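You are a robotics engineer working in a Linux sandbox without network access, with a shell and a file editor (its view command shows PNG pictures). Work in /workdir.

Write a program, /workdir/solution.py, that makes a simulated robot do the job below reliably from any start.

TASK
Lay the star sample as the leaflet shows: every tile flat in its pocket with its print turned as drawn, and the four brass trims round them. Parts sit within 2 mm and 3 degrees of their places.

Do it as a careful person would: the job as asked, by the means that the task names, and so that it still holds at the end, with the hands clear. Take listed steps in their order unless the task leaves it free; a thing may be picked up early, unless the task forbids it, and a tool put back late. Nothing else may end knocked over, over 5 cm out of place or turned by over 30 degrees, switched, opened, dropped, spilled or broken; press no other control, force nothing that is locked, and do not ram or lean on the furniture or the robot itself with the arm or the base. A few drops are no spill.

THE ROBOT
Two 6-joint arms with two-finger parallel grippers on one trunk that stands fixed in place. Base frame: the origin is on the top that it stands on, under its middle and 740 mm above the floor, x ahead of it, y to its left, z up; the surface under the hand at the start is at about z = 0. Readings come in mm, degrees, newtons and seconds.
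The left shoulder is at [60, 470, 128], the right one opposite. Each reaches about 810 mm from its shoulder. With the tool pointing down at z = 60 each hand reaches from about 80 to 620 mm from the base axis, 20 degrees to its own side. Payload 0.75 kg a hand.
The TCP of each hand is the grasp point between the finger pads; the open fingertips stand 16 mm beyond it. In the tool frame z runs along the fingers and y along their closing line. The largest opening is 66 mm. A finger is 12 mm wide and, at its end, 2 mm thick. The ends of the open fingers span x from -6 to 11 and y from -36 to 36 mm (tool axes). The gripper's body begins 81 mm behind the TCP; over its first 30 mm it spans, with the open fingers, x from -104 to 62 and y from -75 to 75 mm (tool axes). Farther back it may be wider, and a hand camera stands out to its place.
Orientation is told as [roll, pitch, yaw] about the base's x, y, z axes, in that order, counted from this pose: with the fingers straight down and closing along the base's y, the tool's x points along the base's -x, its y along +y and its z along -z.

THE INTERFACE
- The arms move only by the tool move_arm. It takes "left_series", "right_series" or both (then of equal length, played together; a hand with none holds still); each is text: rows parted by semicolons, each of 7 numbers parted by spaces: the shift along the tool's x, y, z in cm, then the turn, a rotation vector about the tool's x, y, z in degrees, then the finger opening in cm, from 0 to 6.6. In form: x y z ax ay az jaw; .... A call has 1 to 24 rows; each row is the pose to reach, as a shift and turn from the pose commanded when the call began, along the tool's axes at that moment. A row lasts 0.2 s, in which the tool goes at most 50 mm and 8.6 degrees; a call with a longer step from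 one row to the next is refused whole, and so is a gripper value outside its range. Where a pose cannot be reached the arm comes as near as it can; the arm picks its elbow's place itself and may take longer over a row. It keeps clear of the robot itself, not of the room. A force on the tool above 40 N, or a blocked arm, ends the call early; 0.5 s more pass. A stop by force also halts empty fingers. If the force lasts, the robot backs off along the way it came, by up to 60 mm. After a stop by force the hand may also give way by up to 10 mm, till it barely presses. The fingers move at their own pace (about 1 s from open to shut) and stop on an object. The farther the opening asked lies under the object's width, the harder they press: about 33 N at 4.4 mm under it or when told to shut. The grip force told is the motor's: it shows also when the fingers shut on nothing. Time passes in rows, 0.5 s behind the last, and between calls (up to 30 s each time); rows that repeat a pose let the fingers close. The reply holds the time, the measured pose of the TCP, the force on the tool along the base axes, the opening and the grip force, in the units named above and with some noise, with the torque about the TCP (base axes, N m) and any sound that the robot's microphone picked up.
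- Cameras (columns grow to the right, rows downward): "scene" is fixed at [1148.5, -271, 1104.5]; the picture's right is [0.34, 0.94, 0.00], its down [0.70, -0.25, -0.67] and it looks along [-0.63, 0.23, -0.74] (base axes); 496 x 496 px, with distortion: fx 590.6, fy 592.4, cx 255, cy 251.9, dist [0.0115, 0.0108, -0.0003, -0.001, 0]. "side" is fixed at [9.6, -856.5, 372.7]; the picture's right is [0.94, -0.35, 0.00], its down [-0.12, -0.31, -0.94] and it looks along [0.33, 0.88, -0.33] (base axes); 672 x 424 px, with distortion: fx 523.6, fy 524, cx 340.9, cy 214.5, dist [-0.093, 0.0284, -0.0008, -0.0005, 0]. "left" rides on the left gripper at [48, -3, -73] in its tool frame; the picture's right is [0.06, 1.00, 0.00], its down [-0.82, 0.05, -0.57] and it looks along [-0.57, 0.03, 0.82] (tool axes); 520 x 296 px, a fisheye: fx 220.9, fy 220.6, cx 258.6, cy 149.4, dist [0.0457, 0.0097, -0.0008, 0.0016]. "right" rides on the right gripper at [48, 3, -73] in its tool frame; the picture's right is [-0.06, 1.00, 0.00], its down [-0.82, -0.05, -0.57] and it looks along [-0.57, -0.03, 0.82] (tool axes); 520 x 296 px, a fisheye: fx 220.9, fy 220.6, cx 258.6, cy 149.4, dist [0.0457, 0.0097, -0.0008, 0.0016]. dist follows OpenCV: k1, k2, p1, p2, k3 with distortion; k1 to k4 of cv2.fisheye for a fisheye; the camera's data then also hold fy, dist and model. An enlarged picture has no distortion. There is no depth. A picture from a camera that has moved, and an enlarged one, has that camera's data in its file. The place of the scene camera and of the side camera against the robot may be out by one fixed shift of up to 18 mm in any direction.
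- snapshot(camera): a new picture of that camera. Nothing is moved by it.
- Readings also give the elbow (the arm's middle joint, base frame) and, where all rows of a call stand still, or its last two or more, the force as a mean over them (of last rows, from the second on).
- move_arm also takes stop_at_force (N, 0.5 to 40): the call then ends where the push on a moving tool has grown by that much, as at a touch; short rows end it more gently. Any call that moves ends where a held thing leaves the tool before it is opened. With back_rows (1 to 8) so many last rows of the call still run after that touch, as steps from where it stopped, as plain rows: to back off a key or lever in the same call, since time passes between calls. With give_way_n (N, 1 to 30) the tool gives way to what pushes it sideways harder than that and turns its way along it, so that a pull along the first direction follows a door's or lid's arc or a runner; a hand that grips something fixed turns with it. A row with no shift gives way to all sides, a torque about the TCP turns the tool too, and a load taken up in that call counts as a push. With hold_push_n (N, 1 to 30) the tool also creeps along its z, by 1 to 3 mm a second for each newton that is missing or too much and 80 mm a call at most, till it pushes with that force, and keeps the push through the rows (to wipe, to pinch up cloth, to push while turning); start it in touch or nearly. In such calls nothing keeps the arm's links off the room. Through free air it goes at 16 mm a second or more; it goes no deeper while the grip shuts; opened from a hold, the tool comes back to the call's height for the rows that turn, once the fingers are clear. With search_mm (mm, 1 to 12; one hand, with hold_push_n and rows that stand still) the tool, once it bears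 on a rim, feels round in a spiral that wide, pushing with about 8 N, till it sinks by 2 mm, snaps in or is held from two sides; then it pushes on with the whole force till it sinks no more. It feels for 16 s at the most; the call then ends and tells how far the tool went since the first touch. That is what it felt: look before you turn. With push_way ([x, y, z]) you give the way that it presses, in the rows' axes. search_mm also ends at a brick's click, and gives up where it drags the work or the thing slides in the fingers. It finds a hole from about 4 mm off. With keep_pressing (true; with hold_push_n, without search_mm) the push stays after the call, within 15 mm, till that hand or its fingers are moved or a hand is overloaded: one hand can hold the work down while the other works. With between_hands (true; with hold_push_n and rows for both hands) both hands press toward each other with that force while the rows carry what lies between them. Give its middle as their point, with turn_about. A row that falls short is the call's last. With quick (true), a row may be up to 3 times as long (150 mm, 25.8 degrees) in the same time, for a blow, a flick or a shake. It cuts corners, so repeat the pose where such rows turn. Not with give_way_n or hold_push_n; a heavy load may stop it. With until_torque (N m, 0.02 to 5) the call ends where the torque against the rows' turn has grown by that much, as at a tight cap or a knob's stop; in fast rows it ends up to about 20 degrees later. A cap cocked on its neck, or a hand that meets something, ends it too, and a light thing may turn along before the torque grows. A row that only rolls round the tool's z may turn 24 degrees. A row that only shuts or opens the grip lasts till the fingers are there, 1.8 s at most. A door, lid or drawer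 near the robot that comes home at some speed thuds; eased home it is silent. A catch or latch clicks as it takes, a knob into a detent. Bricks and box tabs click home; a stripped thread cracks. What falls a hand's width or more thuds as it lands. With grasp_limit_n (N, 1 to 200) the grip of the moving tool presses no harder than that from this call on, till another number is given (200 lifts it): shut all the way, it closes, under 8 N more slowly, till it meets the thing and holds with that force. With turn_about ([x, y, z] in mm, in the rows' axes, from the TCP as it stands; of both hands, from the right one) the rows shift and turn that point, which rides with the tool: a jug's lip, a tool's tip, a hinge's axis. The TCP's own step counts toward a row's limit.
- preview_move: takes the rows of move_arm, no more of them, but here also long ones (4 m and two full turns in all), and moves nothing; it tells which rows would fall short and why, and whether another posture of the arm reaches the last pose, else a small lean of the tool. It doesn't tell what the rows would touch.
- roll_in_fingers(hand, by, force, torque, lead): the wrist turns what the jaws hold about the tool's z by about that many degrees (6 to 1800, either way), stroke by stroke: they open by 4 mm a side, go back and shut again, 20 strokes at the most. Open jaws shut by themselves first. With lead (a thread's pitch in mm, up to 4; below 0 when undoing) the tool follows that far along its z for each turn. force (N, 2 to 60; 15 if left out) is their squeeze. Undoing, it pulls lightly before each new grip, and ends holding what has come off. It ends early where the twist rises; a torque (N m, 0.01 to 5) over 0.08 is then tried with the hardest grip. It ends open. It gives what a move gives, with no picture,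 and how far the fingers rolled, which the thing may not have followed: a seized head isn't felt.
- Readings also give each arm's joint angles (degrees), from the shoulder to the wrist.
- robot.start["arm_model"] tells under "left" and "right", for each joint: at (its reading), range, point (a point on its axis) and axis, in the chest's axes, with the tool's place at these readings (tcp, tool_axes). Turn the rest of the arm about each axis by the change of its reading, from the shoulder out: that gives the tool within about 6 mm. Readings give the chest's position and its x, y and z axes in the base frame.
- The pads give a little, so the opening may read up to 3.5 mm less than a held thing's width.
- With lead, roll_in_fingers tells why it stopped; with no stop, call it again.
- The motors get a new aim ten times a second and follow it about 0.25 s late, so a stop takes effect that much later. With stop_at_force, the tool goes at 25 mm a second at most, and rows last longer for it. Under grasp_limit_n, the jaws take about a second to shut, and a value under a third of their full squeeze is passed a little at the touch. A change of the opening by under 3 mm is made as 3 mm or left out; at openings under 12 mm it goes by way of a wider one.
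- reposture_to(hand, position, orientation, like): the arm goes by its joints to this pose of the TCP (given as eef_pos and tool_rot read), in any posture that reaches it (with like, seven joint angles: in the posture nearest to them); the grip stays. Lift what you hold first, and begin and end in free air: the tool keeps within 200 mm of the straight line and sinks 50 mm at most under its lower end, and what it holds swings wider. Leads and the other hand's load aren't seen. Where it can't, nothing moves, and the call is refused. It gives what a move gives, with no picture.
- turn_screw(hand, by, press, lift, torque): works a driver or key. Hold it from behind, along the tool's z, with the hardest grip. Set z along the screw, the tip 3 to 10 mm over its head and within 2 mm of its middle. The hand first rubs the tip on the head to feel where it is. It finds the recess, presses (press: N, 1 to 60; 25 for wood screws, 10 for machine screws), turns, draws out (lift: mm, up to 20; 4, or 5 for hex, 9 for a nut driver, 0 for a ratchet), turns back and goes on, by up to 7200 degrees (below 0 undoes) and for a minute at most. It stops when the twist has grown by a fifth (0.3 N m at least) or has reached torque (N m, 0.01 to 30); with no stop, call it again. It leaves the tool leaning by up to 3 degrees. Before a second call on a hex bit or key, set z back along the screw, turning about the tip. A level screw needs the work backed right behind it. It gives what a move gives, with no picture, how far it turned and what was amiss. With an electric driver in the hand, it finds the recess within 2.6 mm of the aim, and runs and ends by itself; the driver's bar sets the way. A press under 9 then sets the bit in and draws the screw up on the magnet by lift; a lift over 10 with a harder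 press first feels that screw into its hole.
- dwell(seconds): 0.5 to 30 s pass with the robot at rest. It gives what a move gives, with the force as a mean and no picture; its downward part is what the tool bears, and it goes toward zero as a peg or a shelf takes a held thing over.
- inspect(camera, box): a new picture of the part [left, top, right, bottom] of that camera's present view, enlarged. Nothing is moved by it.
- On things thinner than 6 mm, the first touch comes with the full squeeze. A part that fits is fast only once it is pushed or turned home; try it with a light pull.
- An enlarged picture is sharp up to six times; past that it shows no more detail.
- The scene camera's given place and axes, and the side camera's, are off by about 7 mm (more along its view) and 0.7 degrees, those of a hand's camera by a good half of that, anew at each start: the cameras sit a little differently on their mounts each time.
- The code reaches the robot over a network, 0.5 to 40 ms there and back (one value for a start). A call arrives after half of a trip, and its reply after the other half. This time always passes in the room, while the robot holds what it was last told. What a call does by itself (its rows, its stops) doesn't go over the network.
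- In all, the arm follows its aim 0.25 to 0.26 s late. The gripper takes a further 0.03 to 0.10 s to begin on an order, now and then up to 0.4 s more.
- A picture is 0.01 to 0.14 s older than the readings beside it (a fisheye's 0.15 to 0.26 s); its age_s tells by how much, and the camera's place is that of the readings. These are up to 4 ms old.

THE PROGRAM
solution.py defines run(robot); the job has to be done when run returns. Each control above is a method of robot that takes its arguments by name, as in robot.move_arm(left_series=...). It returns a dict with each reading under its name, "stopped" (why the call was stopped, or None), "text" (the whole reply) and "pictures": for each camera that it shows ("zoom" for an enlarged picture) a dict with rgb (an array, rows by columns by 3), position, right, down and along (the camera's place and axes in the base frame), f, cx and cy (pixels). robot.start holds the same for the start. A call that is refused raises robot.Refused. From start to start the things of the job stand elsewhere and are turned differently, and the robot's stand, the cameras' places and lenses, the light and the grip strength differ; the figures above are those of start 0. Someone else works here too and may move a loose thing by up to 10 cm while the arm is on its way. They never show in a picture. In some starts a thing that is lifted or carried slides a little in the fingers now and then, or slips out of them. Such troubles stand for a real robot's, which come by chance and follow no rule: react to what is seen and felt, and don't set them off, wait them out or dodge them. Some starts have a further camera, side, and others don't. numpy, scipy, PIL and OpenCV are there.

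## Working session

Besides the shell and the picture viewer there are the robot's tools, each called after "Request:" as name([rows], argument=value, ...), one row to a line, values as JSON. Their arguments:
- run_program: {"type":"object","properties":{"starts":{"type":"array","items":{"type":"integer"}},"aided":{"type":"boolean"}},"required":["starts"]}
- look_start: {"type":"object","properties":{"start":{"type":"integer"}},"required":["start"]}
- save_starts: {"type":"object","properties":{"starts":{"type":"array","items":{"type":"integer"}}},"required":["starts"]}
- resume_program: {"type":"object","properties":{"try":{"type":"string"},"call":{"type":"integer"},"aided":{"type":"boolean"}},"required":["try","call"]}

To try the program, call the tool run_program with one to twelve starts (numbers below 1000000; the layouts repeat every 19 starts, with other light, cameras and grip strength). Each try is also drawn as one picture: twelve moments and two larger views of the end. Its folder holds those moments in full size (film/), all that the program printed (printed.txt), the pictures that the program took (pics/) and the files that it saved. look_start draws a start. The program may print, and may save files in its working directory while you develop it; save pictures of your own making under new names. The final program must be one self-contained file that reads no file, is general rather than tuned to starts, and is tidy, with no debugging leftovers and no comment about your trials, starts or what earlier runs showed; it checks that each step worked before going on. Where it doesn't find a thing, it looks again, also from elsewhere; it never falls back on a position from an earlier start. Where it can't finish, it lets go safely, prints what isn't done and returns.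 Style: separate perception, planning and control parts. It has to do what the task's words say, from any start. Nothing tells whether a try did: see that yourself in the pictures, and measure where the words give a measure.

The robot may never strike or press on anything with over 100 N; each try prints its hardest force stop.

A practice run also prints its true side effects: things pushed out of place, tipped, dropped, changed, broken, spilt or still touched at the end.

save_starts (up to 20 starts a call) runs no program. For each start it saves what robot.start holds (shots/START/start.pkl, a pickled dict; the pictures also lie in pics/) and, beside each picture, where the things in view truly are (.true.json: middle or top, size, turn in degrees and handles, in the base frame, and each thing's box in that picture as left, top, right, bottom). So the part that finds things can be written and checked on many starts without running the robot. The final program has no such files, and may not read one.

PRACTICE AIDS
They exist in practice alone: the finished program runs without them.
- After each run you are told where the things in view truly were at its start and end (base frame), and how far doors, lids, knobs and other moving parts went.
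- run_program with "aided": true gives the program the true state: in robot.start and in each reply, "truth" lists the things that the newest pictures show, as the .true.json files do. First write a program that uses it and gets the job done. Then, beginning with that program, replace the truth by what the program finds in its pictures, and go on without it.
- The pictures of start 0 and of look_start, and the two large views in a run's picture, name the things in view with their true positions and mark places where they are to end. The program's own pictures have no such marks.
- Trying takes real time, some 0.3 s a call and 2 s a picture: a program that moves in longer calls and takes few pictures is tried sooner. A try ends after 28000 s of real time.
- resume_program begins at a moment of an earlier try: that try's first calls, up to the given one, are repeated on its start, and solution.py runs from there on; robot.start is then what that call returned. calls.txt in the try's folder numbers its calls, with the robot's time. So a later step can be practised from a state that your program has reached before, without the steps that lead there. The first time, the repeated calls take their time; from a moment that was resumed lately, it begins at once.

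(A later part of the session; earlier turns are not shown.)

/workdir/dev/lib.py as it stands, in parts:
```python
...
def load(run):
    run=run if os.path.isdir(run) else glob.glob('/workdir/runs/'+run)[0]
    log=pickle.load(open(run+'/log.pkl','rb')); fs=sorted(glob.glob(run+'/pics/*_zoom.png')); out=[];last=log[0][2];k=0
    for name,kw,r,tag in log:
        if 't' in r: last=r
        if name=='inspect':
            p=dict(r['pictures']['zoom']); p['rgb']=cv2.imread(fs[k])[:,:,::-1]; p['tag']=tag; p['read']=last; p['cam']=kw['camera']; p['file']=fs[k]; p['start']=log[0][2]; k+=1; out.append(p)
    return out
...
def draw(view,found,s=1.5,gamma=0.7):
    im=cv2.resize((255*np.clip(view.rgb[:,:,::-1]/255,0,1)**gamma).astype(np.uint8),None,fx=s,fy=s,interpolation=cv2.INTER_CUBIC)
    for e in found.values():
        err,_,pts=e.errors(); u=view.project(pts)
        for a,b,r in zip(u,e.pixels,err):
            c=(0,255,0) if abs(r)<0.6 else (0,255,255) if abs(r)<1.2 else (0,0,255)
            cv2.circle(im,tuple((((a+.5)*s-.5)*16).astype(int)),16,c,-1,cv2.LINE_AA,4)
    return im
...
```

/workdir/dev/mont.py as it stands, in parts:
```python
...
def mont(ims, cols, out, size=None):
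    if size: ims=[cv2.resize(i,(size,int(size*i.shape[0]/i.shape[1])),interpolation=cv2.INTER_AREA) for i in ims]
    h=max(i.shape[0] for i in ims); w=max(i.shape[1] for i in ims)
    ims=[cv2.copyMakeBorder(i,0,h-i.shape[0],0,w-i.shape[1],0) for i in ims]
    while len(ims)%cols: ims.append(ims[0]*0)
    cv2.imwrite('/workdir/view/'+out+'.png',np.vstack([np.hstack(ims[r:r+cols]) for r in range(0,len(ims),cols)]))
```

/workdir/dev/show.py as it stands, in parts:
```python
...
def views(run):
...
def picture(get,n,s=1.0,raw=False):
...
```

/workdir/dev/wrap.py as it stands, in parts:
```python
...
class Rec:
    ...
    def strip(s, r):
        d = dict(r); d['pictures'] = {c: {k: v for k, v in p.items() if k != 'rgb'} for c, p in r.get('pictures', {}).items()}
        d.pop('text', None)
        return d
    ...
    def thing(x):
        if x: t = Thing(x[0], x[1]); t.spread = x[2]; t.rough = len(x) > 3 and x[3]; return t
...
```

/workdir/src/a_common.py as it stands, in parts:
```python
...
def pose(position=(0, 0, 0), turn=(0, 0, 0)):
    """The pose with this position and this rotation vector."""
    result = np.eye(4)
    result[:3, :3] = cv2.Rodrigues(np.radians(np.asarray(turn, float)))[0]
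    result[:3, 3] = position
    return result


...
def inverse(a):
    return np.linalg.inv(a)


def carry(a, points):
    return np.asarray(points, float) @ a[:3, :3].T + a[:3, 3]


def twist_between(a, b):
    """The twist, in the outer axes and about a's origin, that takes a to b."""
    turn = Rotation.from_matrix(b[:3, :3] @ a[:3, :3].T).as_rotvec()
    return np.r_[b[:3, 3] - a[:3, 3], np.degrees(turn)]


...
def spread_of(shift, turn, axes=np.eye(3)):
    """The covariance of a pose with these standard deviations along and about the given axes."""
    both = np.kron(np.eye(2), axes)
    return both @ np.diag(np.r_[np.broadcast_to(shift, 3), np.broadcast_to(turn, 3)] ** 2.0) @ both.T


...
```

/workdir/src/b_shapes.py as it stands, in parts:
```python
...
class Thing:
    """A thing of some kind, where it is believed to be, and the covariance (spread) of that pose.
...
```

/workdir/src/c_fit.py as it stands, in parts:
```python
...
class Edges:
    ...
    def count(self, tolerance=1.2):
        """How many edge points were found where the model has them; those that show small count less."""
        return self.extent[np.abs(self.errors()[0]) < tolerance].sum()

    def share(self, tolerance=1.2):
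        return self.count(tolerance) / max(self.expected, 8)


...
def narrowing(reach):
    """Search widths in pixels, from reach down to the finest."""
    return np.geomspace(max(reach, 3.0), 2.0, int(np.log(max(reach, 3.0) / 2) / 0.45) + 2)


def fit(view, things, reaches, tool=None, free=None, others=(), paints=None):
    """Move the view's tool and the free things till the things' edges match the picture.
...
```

```bash
cd /workdir/runs; f(){ awk -F'[][ ]' -v a=$2 -v b=$3 '$2>=a && $2<=b' $1/dbg.txt | sed 's/np.float64//g; s/array//g' | cut -c1-${4:-200}; }; f 024_start3 455 506; echo; f 024_start6 470 526;  echo; f 024_start12 458 494 | grep -v '  miss' 
```

```text
[455 p190 t615]    lifted held 0.98 seen [-0.76  0.18  0.45  0.02 -0.27 -0.1 ] -> [-0.06  0.14  0.04 -0.13]
[458 p191 t622]    over held 0.99 seen [-0.15 -0.24  0.05  0.   -0.27 -0.12] -> [-0.04 -0.19 -0.03 -0.16] grid 0.78 [ 1.11  0.5  -0.62  0.07]
[460 p192 t624]       miss [ -0.27  -0.22 -13.76   0.05   0.09  -0.08] held 0.96 seen [-0.15 -0.27  0.01 -0.02 -0.27 -0.1 ] -> [-0.04 -0.22 -0.04 -0.17] grid 0.81 [ 0.14  0.07  0.32 -0.05]
[462 p193 t626]       miss [-0.39 -0.03 -0.44  0.03  0.07 -0.16] held 0.98 seen [-0.21 -0.27  0.   -0.03 -0.28 -0.09] -> [-0.04 -0.23 -0.05 -0.18] grid 0.88 [-0.04  0.1  -0.01  0.  ]
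[463 p194 t626]       miss [-0.39  3.4  -2.9   0.03  0.09 -0.16] held 0.98 seen [-0.21 -0.27  0.01 -0.04 -0.29 -0.08] -> [-0.04 -0.22 -0.05 -0.18] grid 0.88 [-0.01  0.03 -0.04 -0.  ]
[465 p195 t628]       miss [-0.71 -0.07  1.83 -0.67  0.32 -0.18] held 0.98 seen [-0.14 -0.24  0.13 -0.04 -0.25 -0.12] -> [-0.03 -0.2  -0.01 -0.13] grid 0.81 [ 0.16 -0.07 -0.08 -0.05]
[467 p196 t629]       miss [-0.59  0.33  0.59 -0.57  0.21 -0.01] held 0.98 seen [-0.15 -0.24  0.08 -0.03 -0.21 -0.13] -> [-0.03 -0.2  -0.02 -0.12] grid 0.83 [ 0.02 -0.09 -0.1   0.  ]
[471 p197 t637]    misfit [inf inf] [-0.   -1.12 -0.01  0.   -0.   -0.11] grid 0.99 [-0.15  1.06 -0.19  0.03]
[471 p197 t637] NOT SEATED
[475 p199 t640]    study [307.13 132.62] 11228/0.70/2 10986/0.58/2 10949/0.83/2 10825/0.78/0 10594/0.48/0 9700/0.44/0 (([307.13, 131.05,  24.74]), (5.8), ([-0., -1.,  0.]))
[475 p199 t640] STAND UP left [308.04 122.1   24.74] 180 10 2.5 to [152.91  11.48   0.  ]
[477 p200 t648] lost part 0.48 [-1.61  0.48 -0.11 -0.    0.05  0.15]
[477 p200 t648] MISHAP a trim part is not where it was
[486 p203 t659]    study [305.13 135.05] 11059/0.63/2 8217/0.56/2 8140/0.46/0 7949/0.57/0 7530/0.91/1 7434/0.86/0 (([305.82, 130.88,  29.78]), (5.9), ([-0., -1.,  0.]))
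[486 p203 t659] FOUND ('trim', ([305.82, 130.88,  29.78]), 6, 0)
[486 p203 t659] STAND UP left [306.75 121.92  29.78] 180 18 7.0 to [ 341.63 -230.74   12.  ]
[488 p204 t666] lost part 0.46 [-0.47  0.42 -0.12 -0.    0.05  0.01]
[488 p204 t666] MISHAP a trim part is not where it was
[494 p206 t675]    study [306.82 134.88] 10823/0.48/2 10795/0.57/2 10752/0.75/2 10622/0.47/0 10569/0.64/0 10050/0.44/0 None
[496 p207 t677]    study [306.82 134.88] 10683/0.53/2 8044/0.46/0 8003/0.59/2 7893/0.48/0 7398/0.92/1 7333/0.47/2 None
[499 p208 t685]    study [303.82 134.88] 9581/0.45/0 9481/0.48/0 9269/0.45/2 8248/0.59/2 8157/0.13/2 7804/0.95/2 None
[502 p209 t693]    study [306.82 134.88] 10613/0.50/2 7910/0.58/2 7873/0.45/0 7814/0.11/2 7439/0.68/0 7239/0.92/1 None
[502 p209 t693] FOUND ('trim', ([306.82, 134.88,  21.  ]), 6, 0)
[504 p210 t695]    misfit [2.44 5.32] [ 1.36  5.2  -1.95 -0.    0.07 -0.09] grid 0.99 [0.39 0.81 0.19 0.  ]
[504 p210 t695] NOT SEATED

[470 p195 t676]       miss [-0.55 -0.03  1.21  0.03 -0.09 -0.05] held 0.99 seen [ 0.02  0.34 -0.19  0.06 -0.17  0.02] -> [ 0.02  0.28 -0.12 -0.1 ] grid 0.81 [ 0.41 -0.43 -0.52  0.02]
[471 p196 t676]       miss [-0.51 -3.52 -1.24  0.07 -0.11 -0.05] held 0.97 seen [ 0.03  0.34 -0.2   0.06 -0.16  0.02] -> [ 0.02  0.28 -0.11 -0.1 ] grid 0.83 [-0.05  0.09 -0.05 -0.  ]
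[473 p197 t677]       miss [-0.41 -1.76  0.72  0.54 -0.26 -0.28] held 0.99 seen [ 0.04  0.34 -0.2   0.06 -0.16  0.01] -> [ 0.02  0.28 -0.12 -0.1 ] grid 0.80 [ 0.15  0.71 -0.13 -0.07]
[475 p198 t679]       miss [ 1.03  0.66  0.27  1.07 -0.63  0.02] held 0.97 seen [ 0.    0.34 -0.15  0.06 -0.18  0.01] -> [ 0.02  0.27 -0.11 -0.11] grid 0.80 [-0.44 -0.41  0.38  0.11]
[477 p199 t680]       miss [ 0.95  0.74  0.14  1.05 -0.64 -0.04] held 0.97 seen [-0.02  0.34 -0.13  0.06 -0.19  0.  ] -> [ 0.02  0.28 -0.1  -0.11] grid 0.80 [-0.02  0.02  0.03  0.04]
[479 p200 t681]       miss [-0.38 -0.31  0.28  0.75 -0.31  0.24] held 0.99 seen [ 0.06  0.33 -0.21  0.06 -0.15  0.02] -> [ 0.02  0.28 -0.11 -0.1 ] grid 0.75 [-0.01 -0.02 -0.05 -0.07]
[483 p201 t689]    misfit [inf inf] [ 0.27 -0.57  0.16  0.   -0.31  0.31] grid 0.95 [-0.4   1.02 -0.12  0.07]
[483 p201 t689] NOT SEATED
[487 p203 t692]    study [298.23 168.68] 8987/0.78/1 8970/0.85/2 8846/0.87/0 8840/0.50/0 8535/0.48/2 6994/0.52/1 None
[489 p204 t694]    study [298.23 168.68] 9334/0.81/2 9006/0.81/1 8964/0.86/0 8720/0.51/0 8650/0.48/2 7004/0.20/2 (([300.3 , 166.  ,  25.84]), (2.4), ([ 0., -1., -0.]))
[489 p204 t694] STAND UP left [300.68 157.01  25.84] 180 10 5.0 to [ 335.41 -179.8    12.  ]
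[491 p205 t702] lost part 0.54 [ 0.57  1.75 -0.93 -0.01  0.24  0.05]
[491 p205 t702] MISHAP a trim part is not where it was
[497 p207 t711]    study [298.3 170. ] 8998/0.82/2 8588/0.48/2 6962/0.47/0 6866/0.70/2 6607/0.54/1 6564/0.82/1 (([299.14, 166.44,  23.93]), (2.4), ([ 0., -1., -0.]))
[497 p207 t711] FOUND ('trim', ([299.14, 166.44,  23.93]), 2, 0)
[497 p207 t711] right the trim of step 6 at (-0, -114) mm from the grid's middle from [ 336.3  -325.47   10.35] yaw 180 lean 0 gap 7.0 shift 0 slot yaw 2
[500 p208 t720]    end part 1.00 seen [ 0.04 -0.65  0.54  0.    0.03 -0.26] -> [ 0.12 -0.5   0.15] z 10.2 tilt 0.2
[502 p209 t722]    above part 1.00 seen [ 0.   -0.32  0.12  0.   -0.03 -0.1 ] -> [ 0.04 -0.27  0.08] z 10.2 tilt 0.2
[504 p210 t724]       miss [ -0.68  -0.39 -14.35  -0.01  -0.17  -0.09] part 1.00 seen [-0.    0.14  0.28 -0.    0.15  0.01] -> [-0.01  0.1   0.06] z 10.2 tilt 0.2
[506 p211 t726]       miss [-0.28  0.57 -0.88  0.08  0.07  0.15] part 1.00 seen [ 0.   -0.24  0.33  0.    0.16 -0.04] -> [-0.02 -0.2   0.12] z 10.4 tilt 0.2
[507 p211 t727]    gripped 11.2 [ 2.58  0.   27.79] [0.86 0.5  1.12 0.4  0.83 0.6 ] [-2.3 -1.2  0.3]
[509 p212 t730]    lifted held 1.00 seen [ 0.   -0.02 -0.53 -0.    0.16  0.18] -> [ 0.03 -0.02 -0.13  0.02]
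[511 p213 t733]    over held 0.97 seen [ 0.01  0.04 -0.72  0.   -0.04  0.13] -> [-0.1   0.02 -0.31 -0.2 ] grid 0.84 [-0.34  0.61  0.02 -0.04]
[513 p214 t735]       miss [  0.14  -1.21 -14.71   0.06  -0.04   0.11] held 0.94 seen [ 0.09  0.03 -0.59  0.   -0.14  0.13] -> [-0.1   0.01 -0.29 -0.22] grid 0.84 [ 0.11  0.32  0.06 -0.07]
[515 p215 t737]       miss [ 1.27  0.53 -0.28  0.38 -0.32  0.04] held 0.98 seen [ 0.13  0.08 -0.65  0.01 -0.1   0.13] -> [-0.1   0.05 -0.28 -0.21] grid 0.76 [-0.37 -0.66 -0.01  0.07]
[516 p216 t737]       miss [ 1.4   4.12 -2.81  0.35 -0.33 -0.02] held 0.97 seen [ 0.18  0.08 -0.68  0.01 -0.1   0.14] -> [-0.1   0.05 -0.28 -0.21] grid 0.77 [-0.11 -0.2   0.03  0.07]
[518 p217 t739]       miss [ 0.66 -0.2   0.77 -0.63 -0.22  0.17] held 0.98 seen [ 0.1   0.09 -0.62  0.01 -0.1   0.13] -> [-0.1   0.06 -0.26 -0.2 ] grid 0.75 [ 0.15 -0.61 -0.3  -0.07]
[520 p218 t740]       miss [-0.03 -1.19  0.63 -0.76 -0.12  0.23] held 0.98 seen [ 0.16  0.13 -0.72  0.02 -0.06  0.16] -> [-0.09  0.09 -0.28 -0.2 ] grid 0.80 [ 0.31  0.57  0.15 -0.03]
[522 p219 t742]       miss [-0.61  0.62  0.65 -0.28  0.02  0.04] held 0.98 seen [ 0.14  0.1  -0.64  0.02 -0.08  0.15] -> [-0.09  0.07 -0.25 -0.19] grid 0.81 [-0.02  0.2  -0.05 -0.02]
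[526 p220 t749]    misfit [1.54 0.45] [-0.62 -0.29  0.69  0.    0.65 -0.07] grid 0.84 [ 0.38  0.85 -0.03 -0.04]
[526 p220 t749] ASIDE right trim [ 336.4  -279.51   10.49] to [ 335.41 -179.8    12.  ]

[458 p190 t655]    lifted held 0.99 seen [-0.27  0.21  0.15  0.02 -0.18 -0.03] -> [-0.03  0.16 -0.04 -0.08]
[461 p191 t663]    over held 0.99 seen [-0.11  0.35  0.11  0.04 -0.18  0.11] -> [-0.02  0.28 -0.04 -0.07] grid 0.82 [-0.93 -1.47  1.68  0.12]
[472 p196 t676]    misfit [2.54 0.57] [ 0.88 -0.13  1.04  0.   -1.1  -0.19] grid 0.96 [-0.31  0.96  0.17  0.08]
[472 p196 t676] NOT SEATED
[477 p198 t686]    study [231.19  24.45] 7866/0.81/0 7797/0.87/1 7538/0.77/0 7428/0.98/2 6699/0.94/1 6622/0.52/0 None
[479 p199 t688]    study [228.19  21.45] 7555/0.82/1 7312/0.97/2 7240/0.87/1 7154/0.76/0 6586/0.77/1 6578/0.46/0 None
[481 p200 t690]    study [228.19  21.45] 7659/0.80/0 7540/0.83/0 7439/0.98/2 7368/0.87/1 6921/0.69/1 6602/0.44/0 None
[484 p201 t698]    study [228.19  18.45] 7667/0.78/0 7534/0.81/0 7460/0.84/1 7242/0.95/2 6646/0.65/1 6519/0.48/0 None
[487 p202 t706]    study [231.19  24.45] 8008/0.85/1 7770/0.82/0 7649/0.97/2 7565/0.81/0 6885/0.96/1 6770/0.47/0 None
[489 p203 t708]    study [228.19  18.45] 7746/0.79/0 7475/0.87/1 7424/0.70/0 7392/0.82/2 6546/0.68/1 6484/0.47/0 None
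[491 p204 t710]    study [228.19  21.45] 7857/0.83/0 7695/0.76/0 7521/0.86/1 7451/0.98/2 6831/0.69/1 6651/0.46/0 None
[494 p205 t717]    study [231.19  21.45] 7788/0.83/0 7587/0.88/2 7522/0.66/0 7387/0.95/2 6714/0.46/0 6666/0.79/1 None
[494 p205 t717] ASIDE right trim [ 344.51 -328.69   10.56] to [177.96  11.93   0.  ]
```

```bash
cd /workdir/dev; cat > multi.py <<'E'
from show import *
ims=[]
for a in sys.argv[1:]:
    run,ns=a.split(':'); get,N=views(run)
    ims+=[picture(get,int(n.strip('r')),raw='r' in n) for n in ns.split(',')]
mont(ims,min(len(ims),3 if len(ims)!=4 else 2),'a')
E
python3 multi.py 024_start3:r197 024_start6:r201 024_start12:r196 024_start3:197 024_start6:201 024_start12:196
```

```text
(no output)
```

View /workdir/view/a.png

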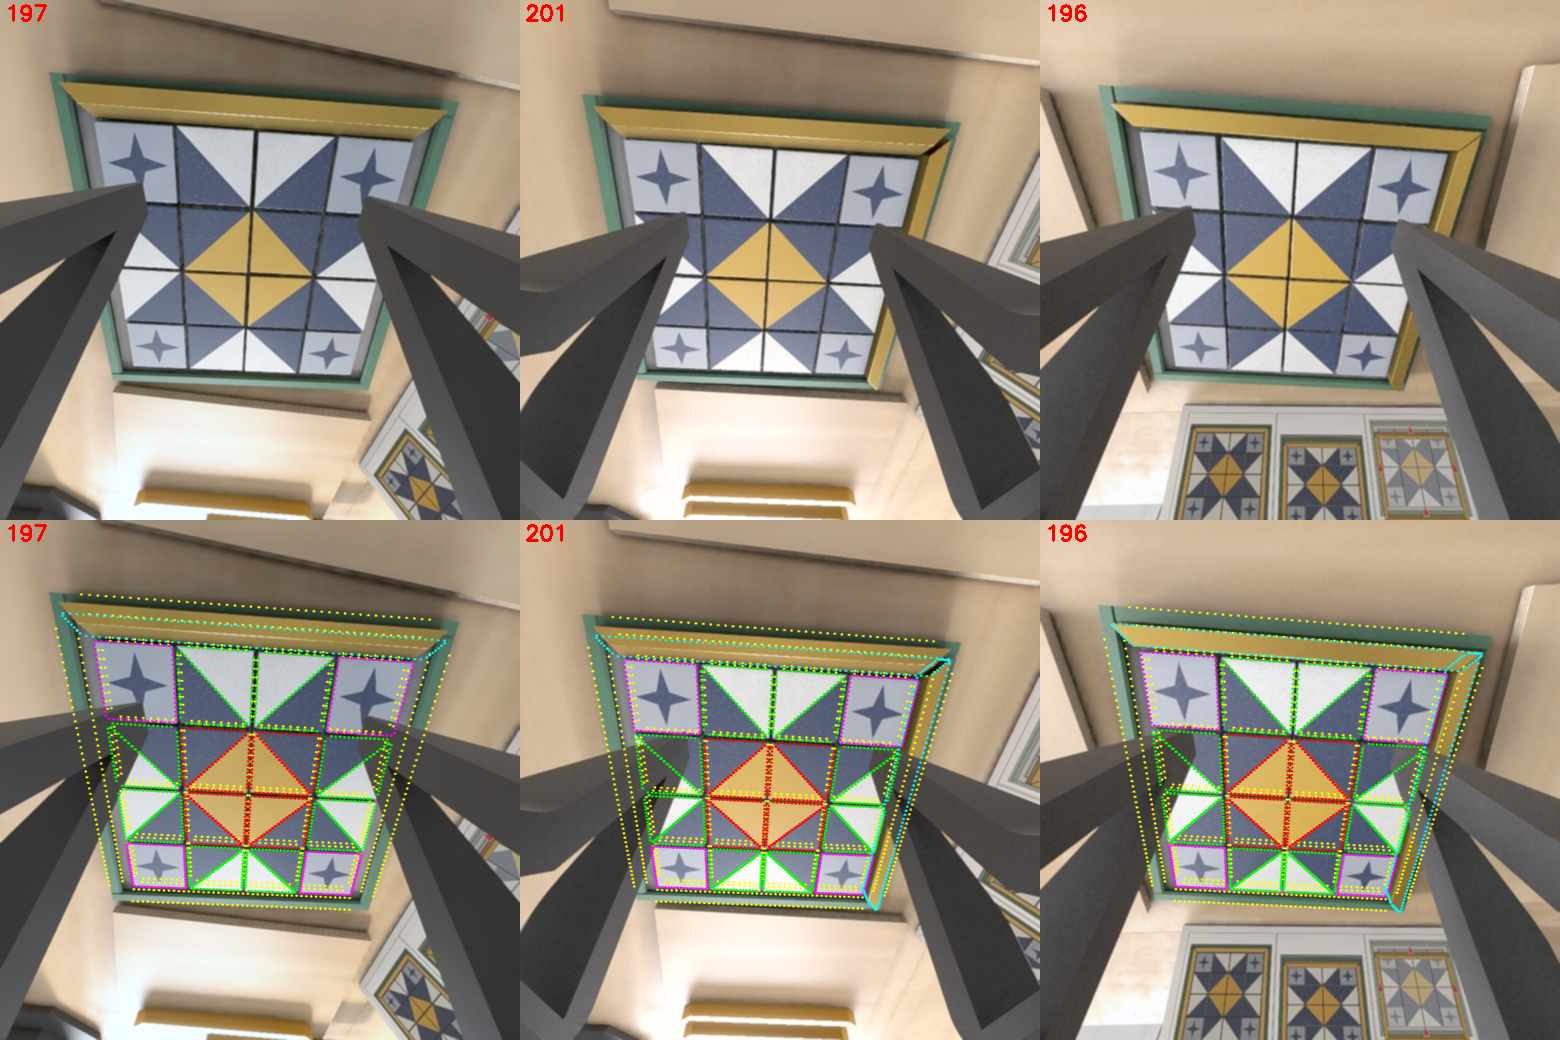

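```bash
cd /workdir/dev; python3 multi.py 024_start3:r196 024_start6:r200 024_start7:r216 024_start3:196 024_start6:200 024_start7:216;  cd ../runs; f(){ awk -F'[][ ]' -v a=$2 -v b=$3 '$2>=a && $2<=b' $1/dbg.txt | sed 's/np.float64//g; s/array//g' | cut -c1-${4:-200}; }; f 024_start7 490 690 | grep -B1 -v '  miss' | grep -v '^--' | cut -c1-170
```

```text
[493 p207 t677]       miss [ 0.3   0.02 -0.12  0.05  0.13 -0.05] part 0.99 seen [ 0.1  -0.31 -0.05  0.    0.14 -0.19] -> [ 0.02 -0.21 -0.01] z 10.6 tilt 0.4
[494 p207 t678]    gripped 11.2 [ 3.3  -0.   26.74] [1.21 0.5  0.91 0.4  0.68 0.6 ] [ 0.4  0.4 -0.3]
[496 p208 t680]    lifted held 0.99 seen [-0.1   0.29  0.5   0.02 -0.06  0.08] -> [0.02 0.23 0.07 0.08]
[498 p209 t683]    over held 0.95 seen [-0.06  0.36  0.02  0.05  0.18  0.14] -> [-0.01  0.31 -0.04  0.13] grid 0.86 [-0.99  0.31 -0.56  0.  ]
[509 p215 t691]       miss [-0.24  0.61  0.97  0.28  0.2   0.13] held 0.99 seen [0.   0.36 0.   0.07 0.14 0.15] -> [-0.    0.31 -0.04  0.11] grid 0.73 [ 0.06 -0.33 -0.07 
[513 p216 t698]    misfit [2.39 0.34] [-0.96 -0.11  1.46  0.    0.79  0.05] grid 0.96 [-0.73  0.22  0.23 -0.16]
[513 p216 t698] NOT SEATED
[517 p218 t702]    study [319.69 125.49] 6737/0.85/0 6707/0.96/2 6608/0.85/0 6595/0.96/2 5869/0.61/0 5867/0.71/1 None
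[519 p219 t704]    study [322.69 125.49] 6819/0.83/0 6532/0.79/0 6397/0.96/2 6368/0.86/1 5916/0.47/0 5548/0.75/1 None
[522 p220 t712]    study [322.69 125.49] 6623/0.81/0 6578/0.82/0 6516/0.97/2 6315/0.87/1 5804/0.44/0 5779/0.48/1 None
[525 p221 t720]    study [322.69 125.49] 6747/0.82/0 6603/0.96/2 6583/0.86/1 6412/0.54/0 6015/0.45/0 5834/0.64/1 None
[527 p222 t722]    study [319.69 125.49] 6674/0.96/2 6673/0.85/0 6530/0.96/2 6436/0.85/0 5828/0.61/0 5700/0.59/1 (([317.84, 124.9 ,  25.5 ]), (-4.7), ([-0.,  0.,  1.]))
[527 p222 t722] left the trim of step 6 at (0, 114) mm from the grid's middle from [317.83 124.9   16.5 ] yaw 0 lean 0 gap 7.0 shift 0 slot yaw -5
[529 p223 t727]    end part 0.96 seen [-1.91  0.51  0.19 -0.02 -0.23 -0.49] -> [-1.29  0.59  0.14] z 15.1 tilt 0.7
[531 p224 t730]    above part 0.99 seen [-0.31  0.34 -0.54  0.06  0.7   0.12] -> [-0.18  0.29 -0.81] z 15.3 tilt 0.2
[537 p227 t735]       miss [ 0.03  0.14 -0.74 -0.13 -0.27 -0.03] part 0.99 seen [-0.08 -0.23  0.15  0.02  0.18  0.09] -> [-0.04 -0.13 -0.07] z 15.1 tilt 0.0
[538 p227 t736]    gripped 11.2 [ 2.85 -0.   30.85] [0.84 0.5  0.91 0.4  0.51 0.6 ] [-0.1 -0.9 -0.2]
[540 p228 t738]    lifted held 0.99 seen [-0.08  0.14 -0.34  0.01 -0.06 -0.05] -> [-0.02  0.11 -0.12 -0.08]
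[542 p229 t740]    over held 0.99 seen [-0.14  0.19 -0.22  0.02 -0.12 -0.03] -> [-0.03  0.14 -0.12 -0.09] grid 0.84 [-1.16  0.48 -0.6   0.05]
[549 p233 t745]       miss [ 0.06  0.08 -0.04  1.06 -0.42 -0.03] held 0.99 seen [-0.05  0.08 -0.6   0.02 -0.2  -0.07] -> [-0.07  0.04 -0.19 -0.19] grid 0.79 [-0.02  0.08 
[553 p234 t752]    misfit [2.48 0.24] [-0.93 -0.07  1.68  0.    0.79  0.01] grid 0.96 [-0.45 -0.08  0.39 -0.15]
[553 p234 t752] NOT SEATED
[557 p236 t756]    study [322.72 125.53] 6735/0.82/0 6727/0.86/1 6711/0.96/2 6553/0.88/1 5777/0.49/0 5688/0.57/1 None
[559 p237 t758]    study [322.72 125.53] 6697/0.82/0 6625/0.86/1 6485/0.96/2 6172/0.48/0 5776/0.47/0 5695/0.43/0 None
[562 p238 t766]    study [322.72 125.53] 6712/0.82/0 6450/0.87/1 6376/0.71/0 6339/0.97/2 5852/0.47/0 5823/0.78/0 None
[565 p239 t774]    study [319.72 125.53] 6789/0.85/0 6771/0.85/0 6614/0.87/1 6608/0.96/2 6064/0.49/0 5825/0.69/1 None
[567 p240 t776]    study [322.72 125.53] 6945/0.82/0 6869/0.84/0 6636/0.96/2 6601/0.86/1 5998/0.47/0 5722/0.57/1 None
[569 p241 t778]    study [322.72 125.53] 6677/0.82/0 6514/0.96/2 6362/0.88/1 6027/0.86/0 5698/0.57/0 5673/0.60/1 None
[572 p242 t786]    study [322.72 125.53] 6652/0.81/0 6458/0.83/0 6399/0.89/1 6235/0.98/2 5802/0.45/0 5728/0.76/0 None
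[575 p243 t795]    study [322.72 125.53] 6983/0.85/0 6760/0.85/0 6596/0.88/1 6592/0.96/2 6000/0.45/0 5722/0.71/1 None
[575 p243 t795] right the trim of step 6 at (-0, -114) mm from the grid's middle from [ 343.44 -329.84   11.49] yaw 180 lean 0 gap 7.0 shift 0 slot yaw -5
[578 p244 t802]    end part 0.96 seen [-0.69  0.12  1.65  0.    0.25 -0.22] -> [-0.18  0.11  0.16] z 11.0 tilt 0.3
[580 p245 t805]    above part 0.99 seen [-0.24 -0.58  0.05  0.    0.32 -0.08] -> [-0.08 -0.48 -0.22] z 11.1 tilt 0.1
[584 p247 t809]       miss [-1.46 -0.52 -1.01 -0.26  0.17  0.15] part 1.00 seen [-0.   -0.1   0.33 -0.    0.06  0.14] -> [-0.05 -0.1   0.11] z 11.5 tilt 0.1
[585 p247 t810]    gripped 11.2 [ 4.64 -0.   27.49] [0.77 0.5  1.   0.4  0.58 0.6 ] [2.8 2.3 0.7]
[587 p248 t812]    lifted held 1.00 seen [-0.    0.04 -0.13  0.    0.06  0.15] -> [ 0.    0.03 -0.02  0.  ]
[589 p249 t816]    over held 0.97 seen [-0.06  0.09 -0.23  0.01 -0.11  0.05] -> [-0.06  0.08 -0.12 -0.12] grid 0.86 [-1.1   0.23 -0.5  -0.12]
[598 p254 t822]       miss [ 0.47 -0.04 -0.02 -1.04 -0.19 -0.02] held 0.99 seen [ 0.15  0.19 -0.19  0.03  0.    0.07] -> [-0.02  0.14 -0.01 -0.04] grid 0.84 [ 0.03  0.05 
[602 p255 t829]    misfit [1.41 0.51] [ 0.52 -0.21  1.14  0.   -0.28 -0.15] grid 0.94 [-0.44  0.31  0.36 -0.11]
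[605 p256 t838]    study [322.72 125.53] 6652/0.96/2 6638/0.83/0 6627/0.86/1 6451/0.86/0 5785/0.47/0 5769/0.59/1 (([318.54, 125.29,  25.04]), (-4.7), ([-0., -0.,  1.]))
[605 p256 t838] left the trim of step 6 at (0, 114) mm from the grid's middle from [318.52 125.29  16.04] yaw 0 lean 0 gap 7.0 shift 0 slot yaw -5
[607 p257 t844]    end part 0.98 seen [ 2.33 -0.58  1.73  0.02  0.2  -0.61] -> [ 1.71 -0.25  0.1 ] z 11.3 tilt 2.3
[609 p258 t846]    above part 0.99 seen [ 0.28  0.47  0.2  -0.04 -0.52  0.25] -> [0.12 0.35 0.35] z 12.3 tilt 2.0
[617 p262 t853]       miss [-0.31  0.37 -1.07  0.01 -0.71  0.09] part 0.92 seen [-0.08  0.01 -0.06 -0.01 -0.16  0.05] -> [ 0.02 -0.01  0.03] z 12.3 tilt 2.0
[618 p262 t854]    gripped 2.4 [ 3.74 -0.   33.37] [0.82 0.5  0.88 0.4  0.52 0.6 ] [-0.1  0.9  2.6]
[619 p262 t855] MISHAP the fingers did not close on the part as they should
[626 p264 t865]    study [321.63 125.72] 6866/0.85/0 6858/0.77/2 6820/0.85/0 6719/0.96/2 5852/0.46/0 5720/0.63/1 None
[628 p265 t867]    study [321.63 125.72] 6764/0.81/0 6760/0.85/0 6506/0.95/2 6443/0.87/1 5953/0.46/0 5769/0.58/1 None
[631 p266 t875]    study [321.63 125.72] 6793/0.83/0 6753/0.85/2 6609/0.84/0 6548/0.96/2 5978/0.45/0 5969/0.35/2 None
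[634 p267 t884]    study [321.63 125.72] 7041/0.85/0 6940/0.85/0 6663/0.87/1 6637/0.96/2 6039/0.47/0 5829/0.42/0 None
[634 p267 t884] FOUND ('trim', ([321.63, 125.72,  21.  ]), -4, 0)
[636 p268 t885]    misfit [1.14 0.74] [ 1.22  0.45 -0.45  0.    0.56  0.12] grid 0.89 [-0.58  0.56  0.45 -0.15]
[636 p268 t885] right the trim of step 6 at (114, -0) mm from the grid's middle from [ 446.65 -382.39   11.17] yaw 0 lean 18 gap 7.0 shift 0 slot yaw -95
[640 p269 t900]    end part 1.00 seen [-2.13 -0.48 -0.54 -0.01  0.26  0.18] -> [-1.96 -0.45 -0.56] z 7.7 tilt 1.4
[642 p270 t902]    above part 0.99 seen [-0.23  1.27  0.15 -0.01  0.58 -0.03] -> [-0.04  0.96  0.44] z 9.2 tilt 0.9
[648 p273 t907]       miss [-0.07 -0.03 -0.36 -0.57  0.43  0.02] part 0.96 seen [ 0.07 -0.1  -0.01  0.   -0.04  0.04] -> [ 0.04 -0.08 -0.05] z 10.5 tilt 0.4
[649 p273 t908]    gripped 11.2 [-1.84 -0.   27.6 ] [0.78 0.5  0.89 0.4  0.64 0.6 ] [ 0.9  0.6 -0.4]
[651 p274 t910]    lifted held 0.99 seen [ 0.1  -0.17  0.03 -0.01  0.05 -0.07] -> [ 0.03 -0.14 -0.02  0.07]
[655 p275 t925]    over held 0.77 seen [ 0.11 -0.14 -0.27 -0.02 -0.05 -0.  ] -> [ 0.03 -0.13 -0.06  0.03] grid 0.86 [-1.45 -0.07 -0.09 -0.05]
[666 p281 t933]       miss [-0.5  -0.3  -0.3   0.17 -0.01  0.12] held 0.75 seen [ 0.04 -0.27 -0.09 -0.05  0.01  0.09] -> [ 0.04 -0.22 -0.07  0.03] grid 0.79 [-0.16  0.14 
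[674 p282 t953]    misfit [1.45 0.88] [ 0.09 -0.51  1.8   0.   -0.33 -0.11] grid 0.89 [ 0.98 -0.29  0.74 -0.24]
[677 p283 t964]    overview 0.96 0.98 0.98 0.99 1.00 1.00 1.00 1.00 0.99 0.99 1.00 1.00 0.93 0.93 0.87 0.77 0.95 0.71 0.00 0.96
[681 p284 t976]    overview 0.68
[686 p285 t992]    overview 0.98
```

View /workdir/view/a.png

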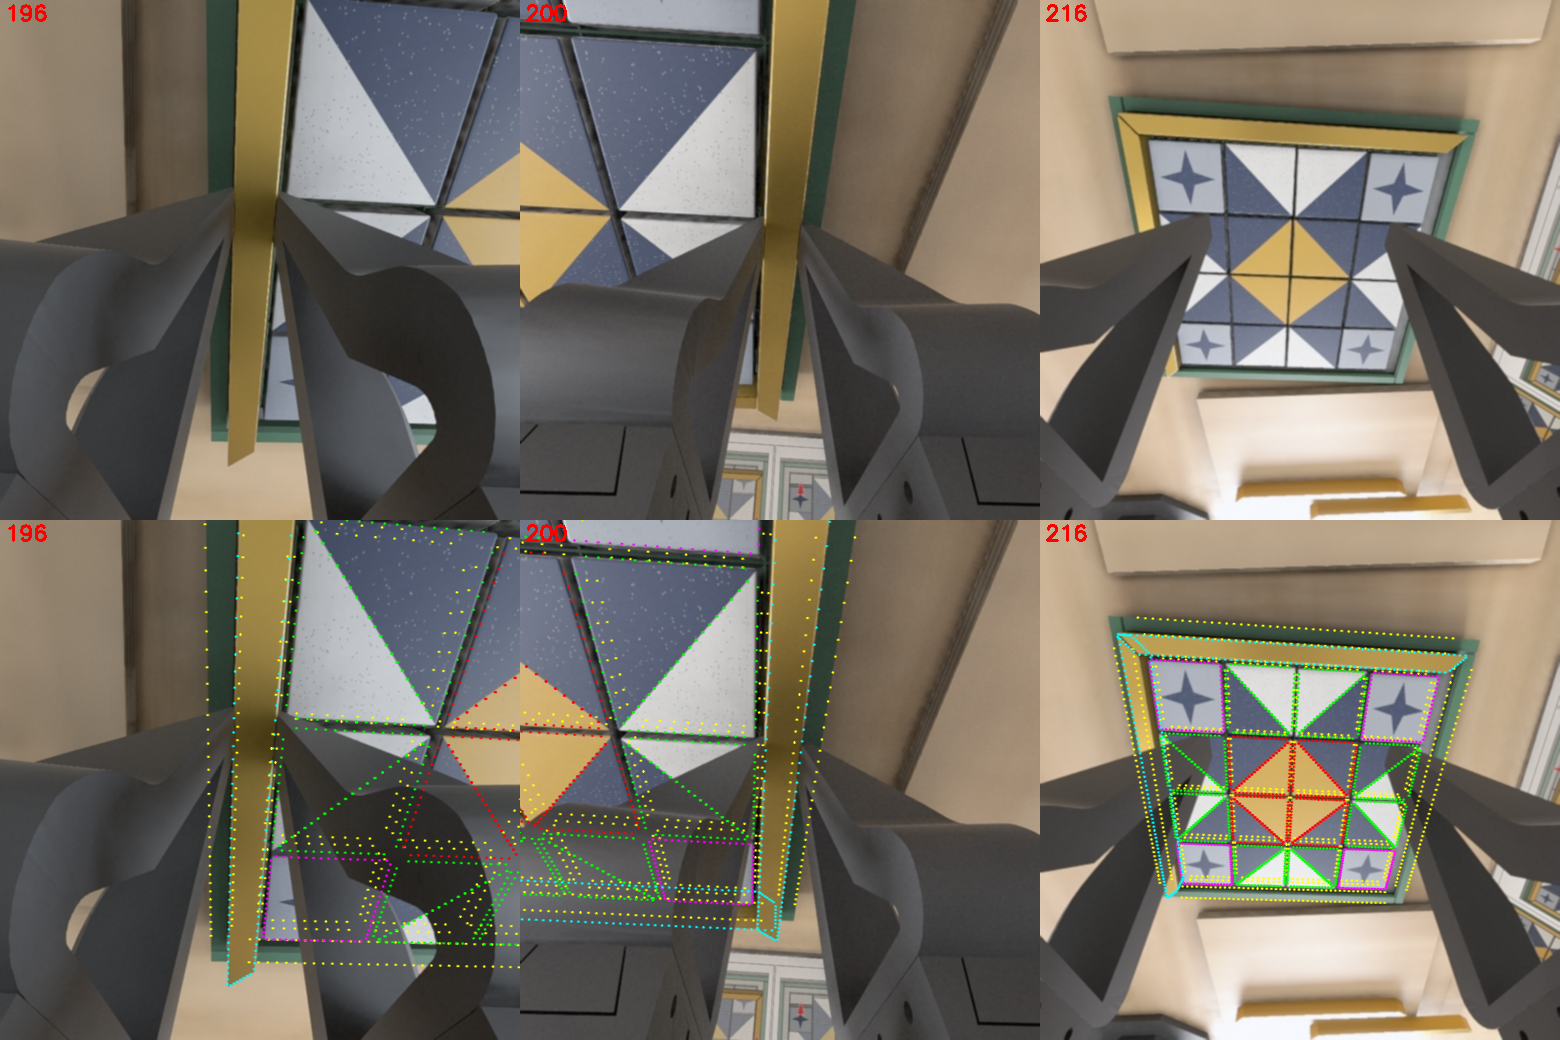

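```bash
cd /workdir/dev; cat > t12.py <<'E'
from show import *
ims=[]
for run,ns in (('024_start3',(197,200,204,208,210)),('024_start6',(201,205))):
    get,N=views(run); S=pickle.load(open(glob.glob('/workdir/runs/'+run)[0]+'/states.pkl','rb')); G=pickle.loads(list(S.values())[-1])['grid']
    place=G@pose((0,113.5,14))
    for n in ns:
        v,f=get(n); best=None
        for roll in (-15,-25,-35):
          for dz in (0,3):
            t=Thing('trim',place@pose((0,0,2+dz),(roll,0,0)))
            e=fit(v,[t],narrowing(8),free={t:spread_of(3,(8,1,1),place[:3,:3])})[t]
            if best is None or e.count()>best.count(): best=e
        L=inverse(place)@best.thing.pose
        print(run,n,'%.2f'%best.share(),twist_between(np.eye(4),L),'lower edges',carry(pose((0,113.5,14))@L,[(0,-6,0),(0,6,0)])[:,1:].ravel())
        if n in (200,204,205): ims.append(draw(v,{},1.0))
mont(ims,3,'a')
E
python3 t12.py
```

```text
024_start3 197 0.96 [ -0.29  -1.55   3.34 -23.92   0.05  -0.08] lower edges [106.47  19.78 117.44  14.91]
024_start3 200 0.69 [ -0.63   0.11   4.96 -15.71   0.01  -0.18] lower edges [107.83  20.59 119.39  17.34]
024_start3 204 0.61 [ -0.61  -1.13   2.12 -21.33   0.04  -0.3 ] lower edges [106.78  18.3  117.96  13.94]
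024_start3 208 0.57 [ -1.23   0.1    3.31 -21.35   0.11   0.  ] lower edges [108.01  19.49 119.18  15.13]
024_start3 210 0.96 [ -0.26  -1.54   3.4  -23.93   0.04  -0.08] lower edges [106.48  19.83 117.45  14.97]
024_start6 201 0.96 [ -0.68  -1.89   3.57 -27.22  -0.08   0.33] lower edges [106.28  20.31 116.95  14.82]
024_start6 205 0.60 [ -0.26  -1.16   5.03 -24.31  -0.07   0.15] lower edges [106.87  21.5  117.81  16.56]
```

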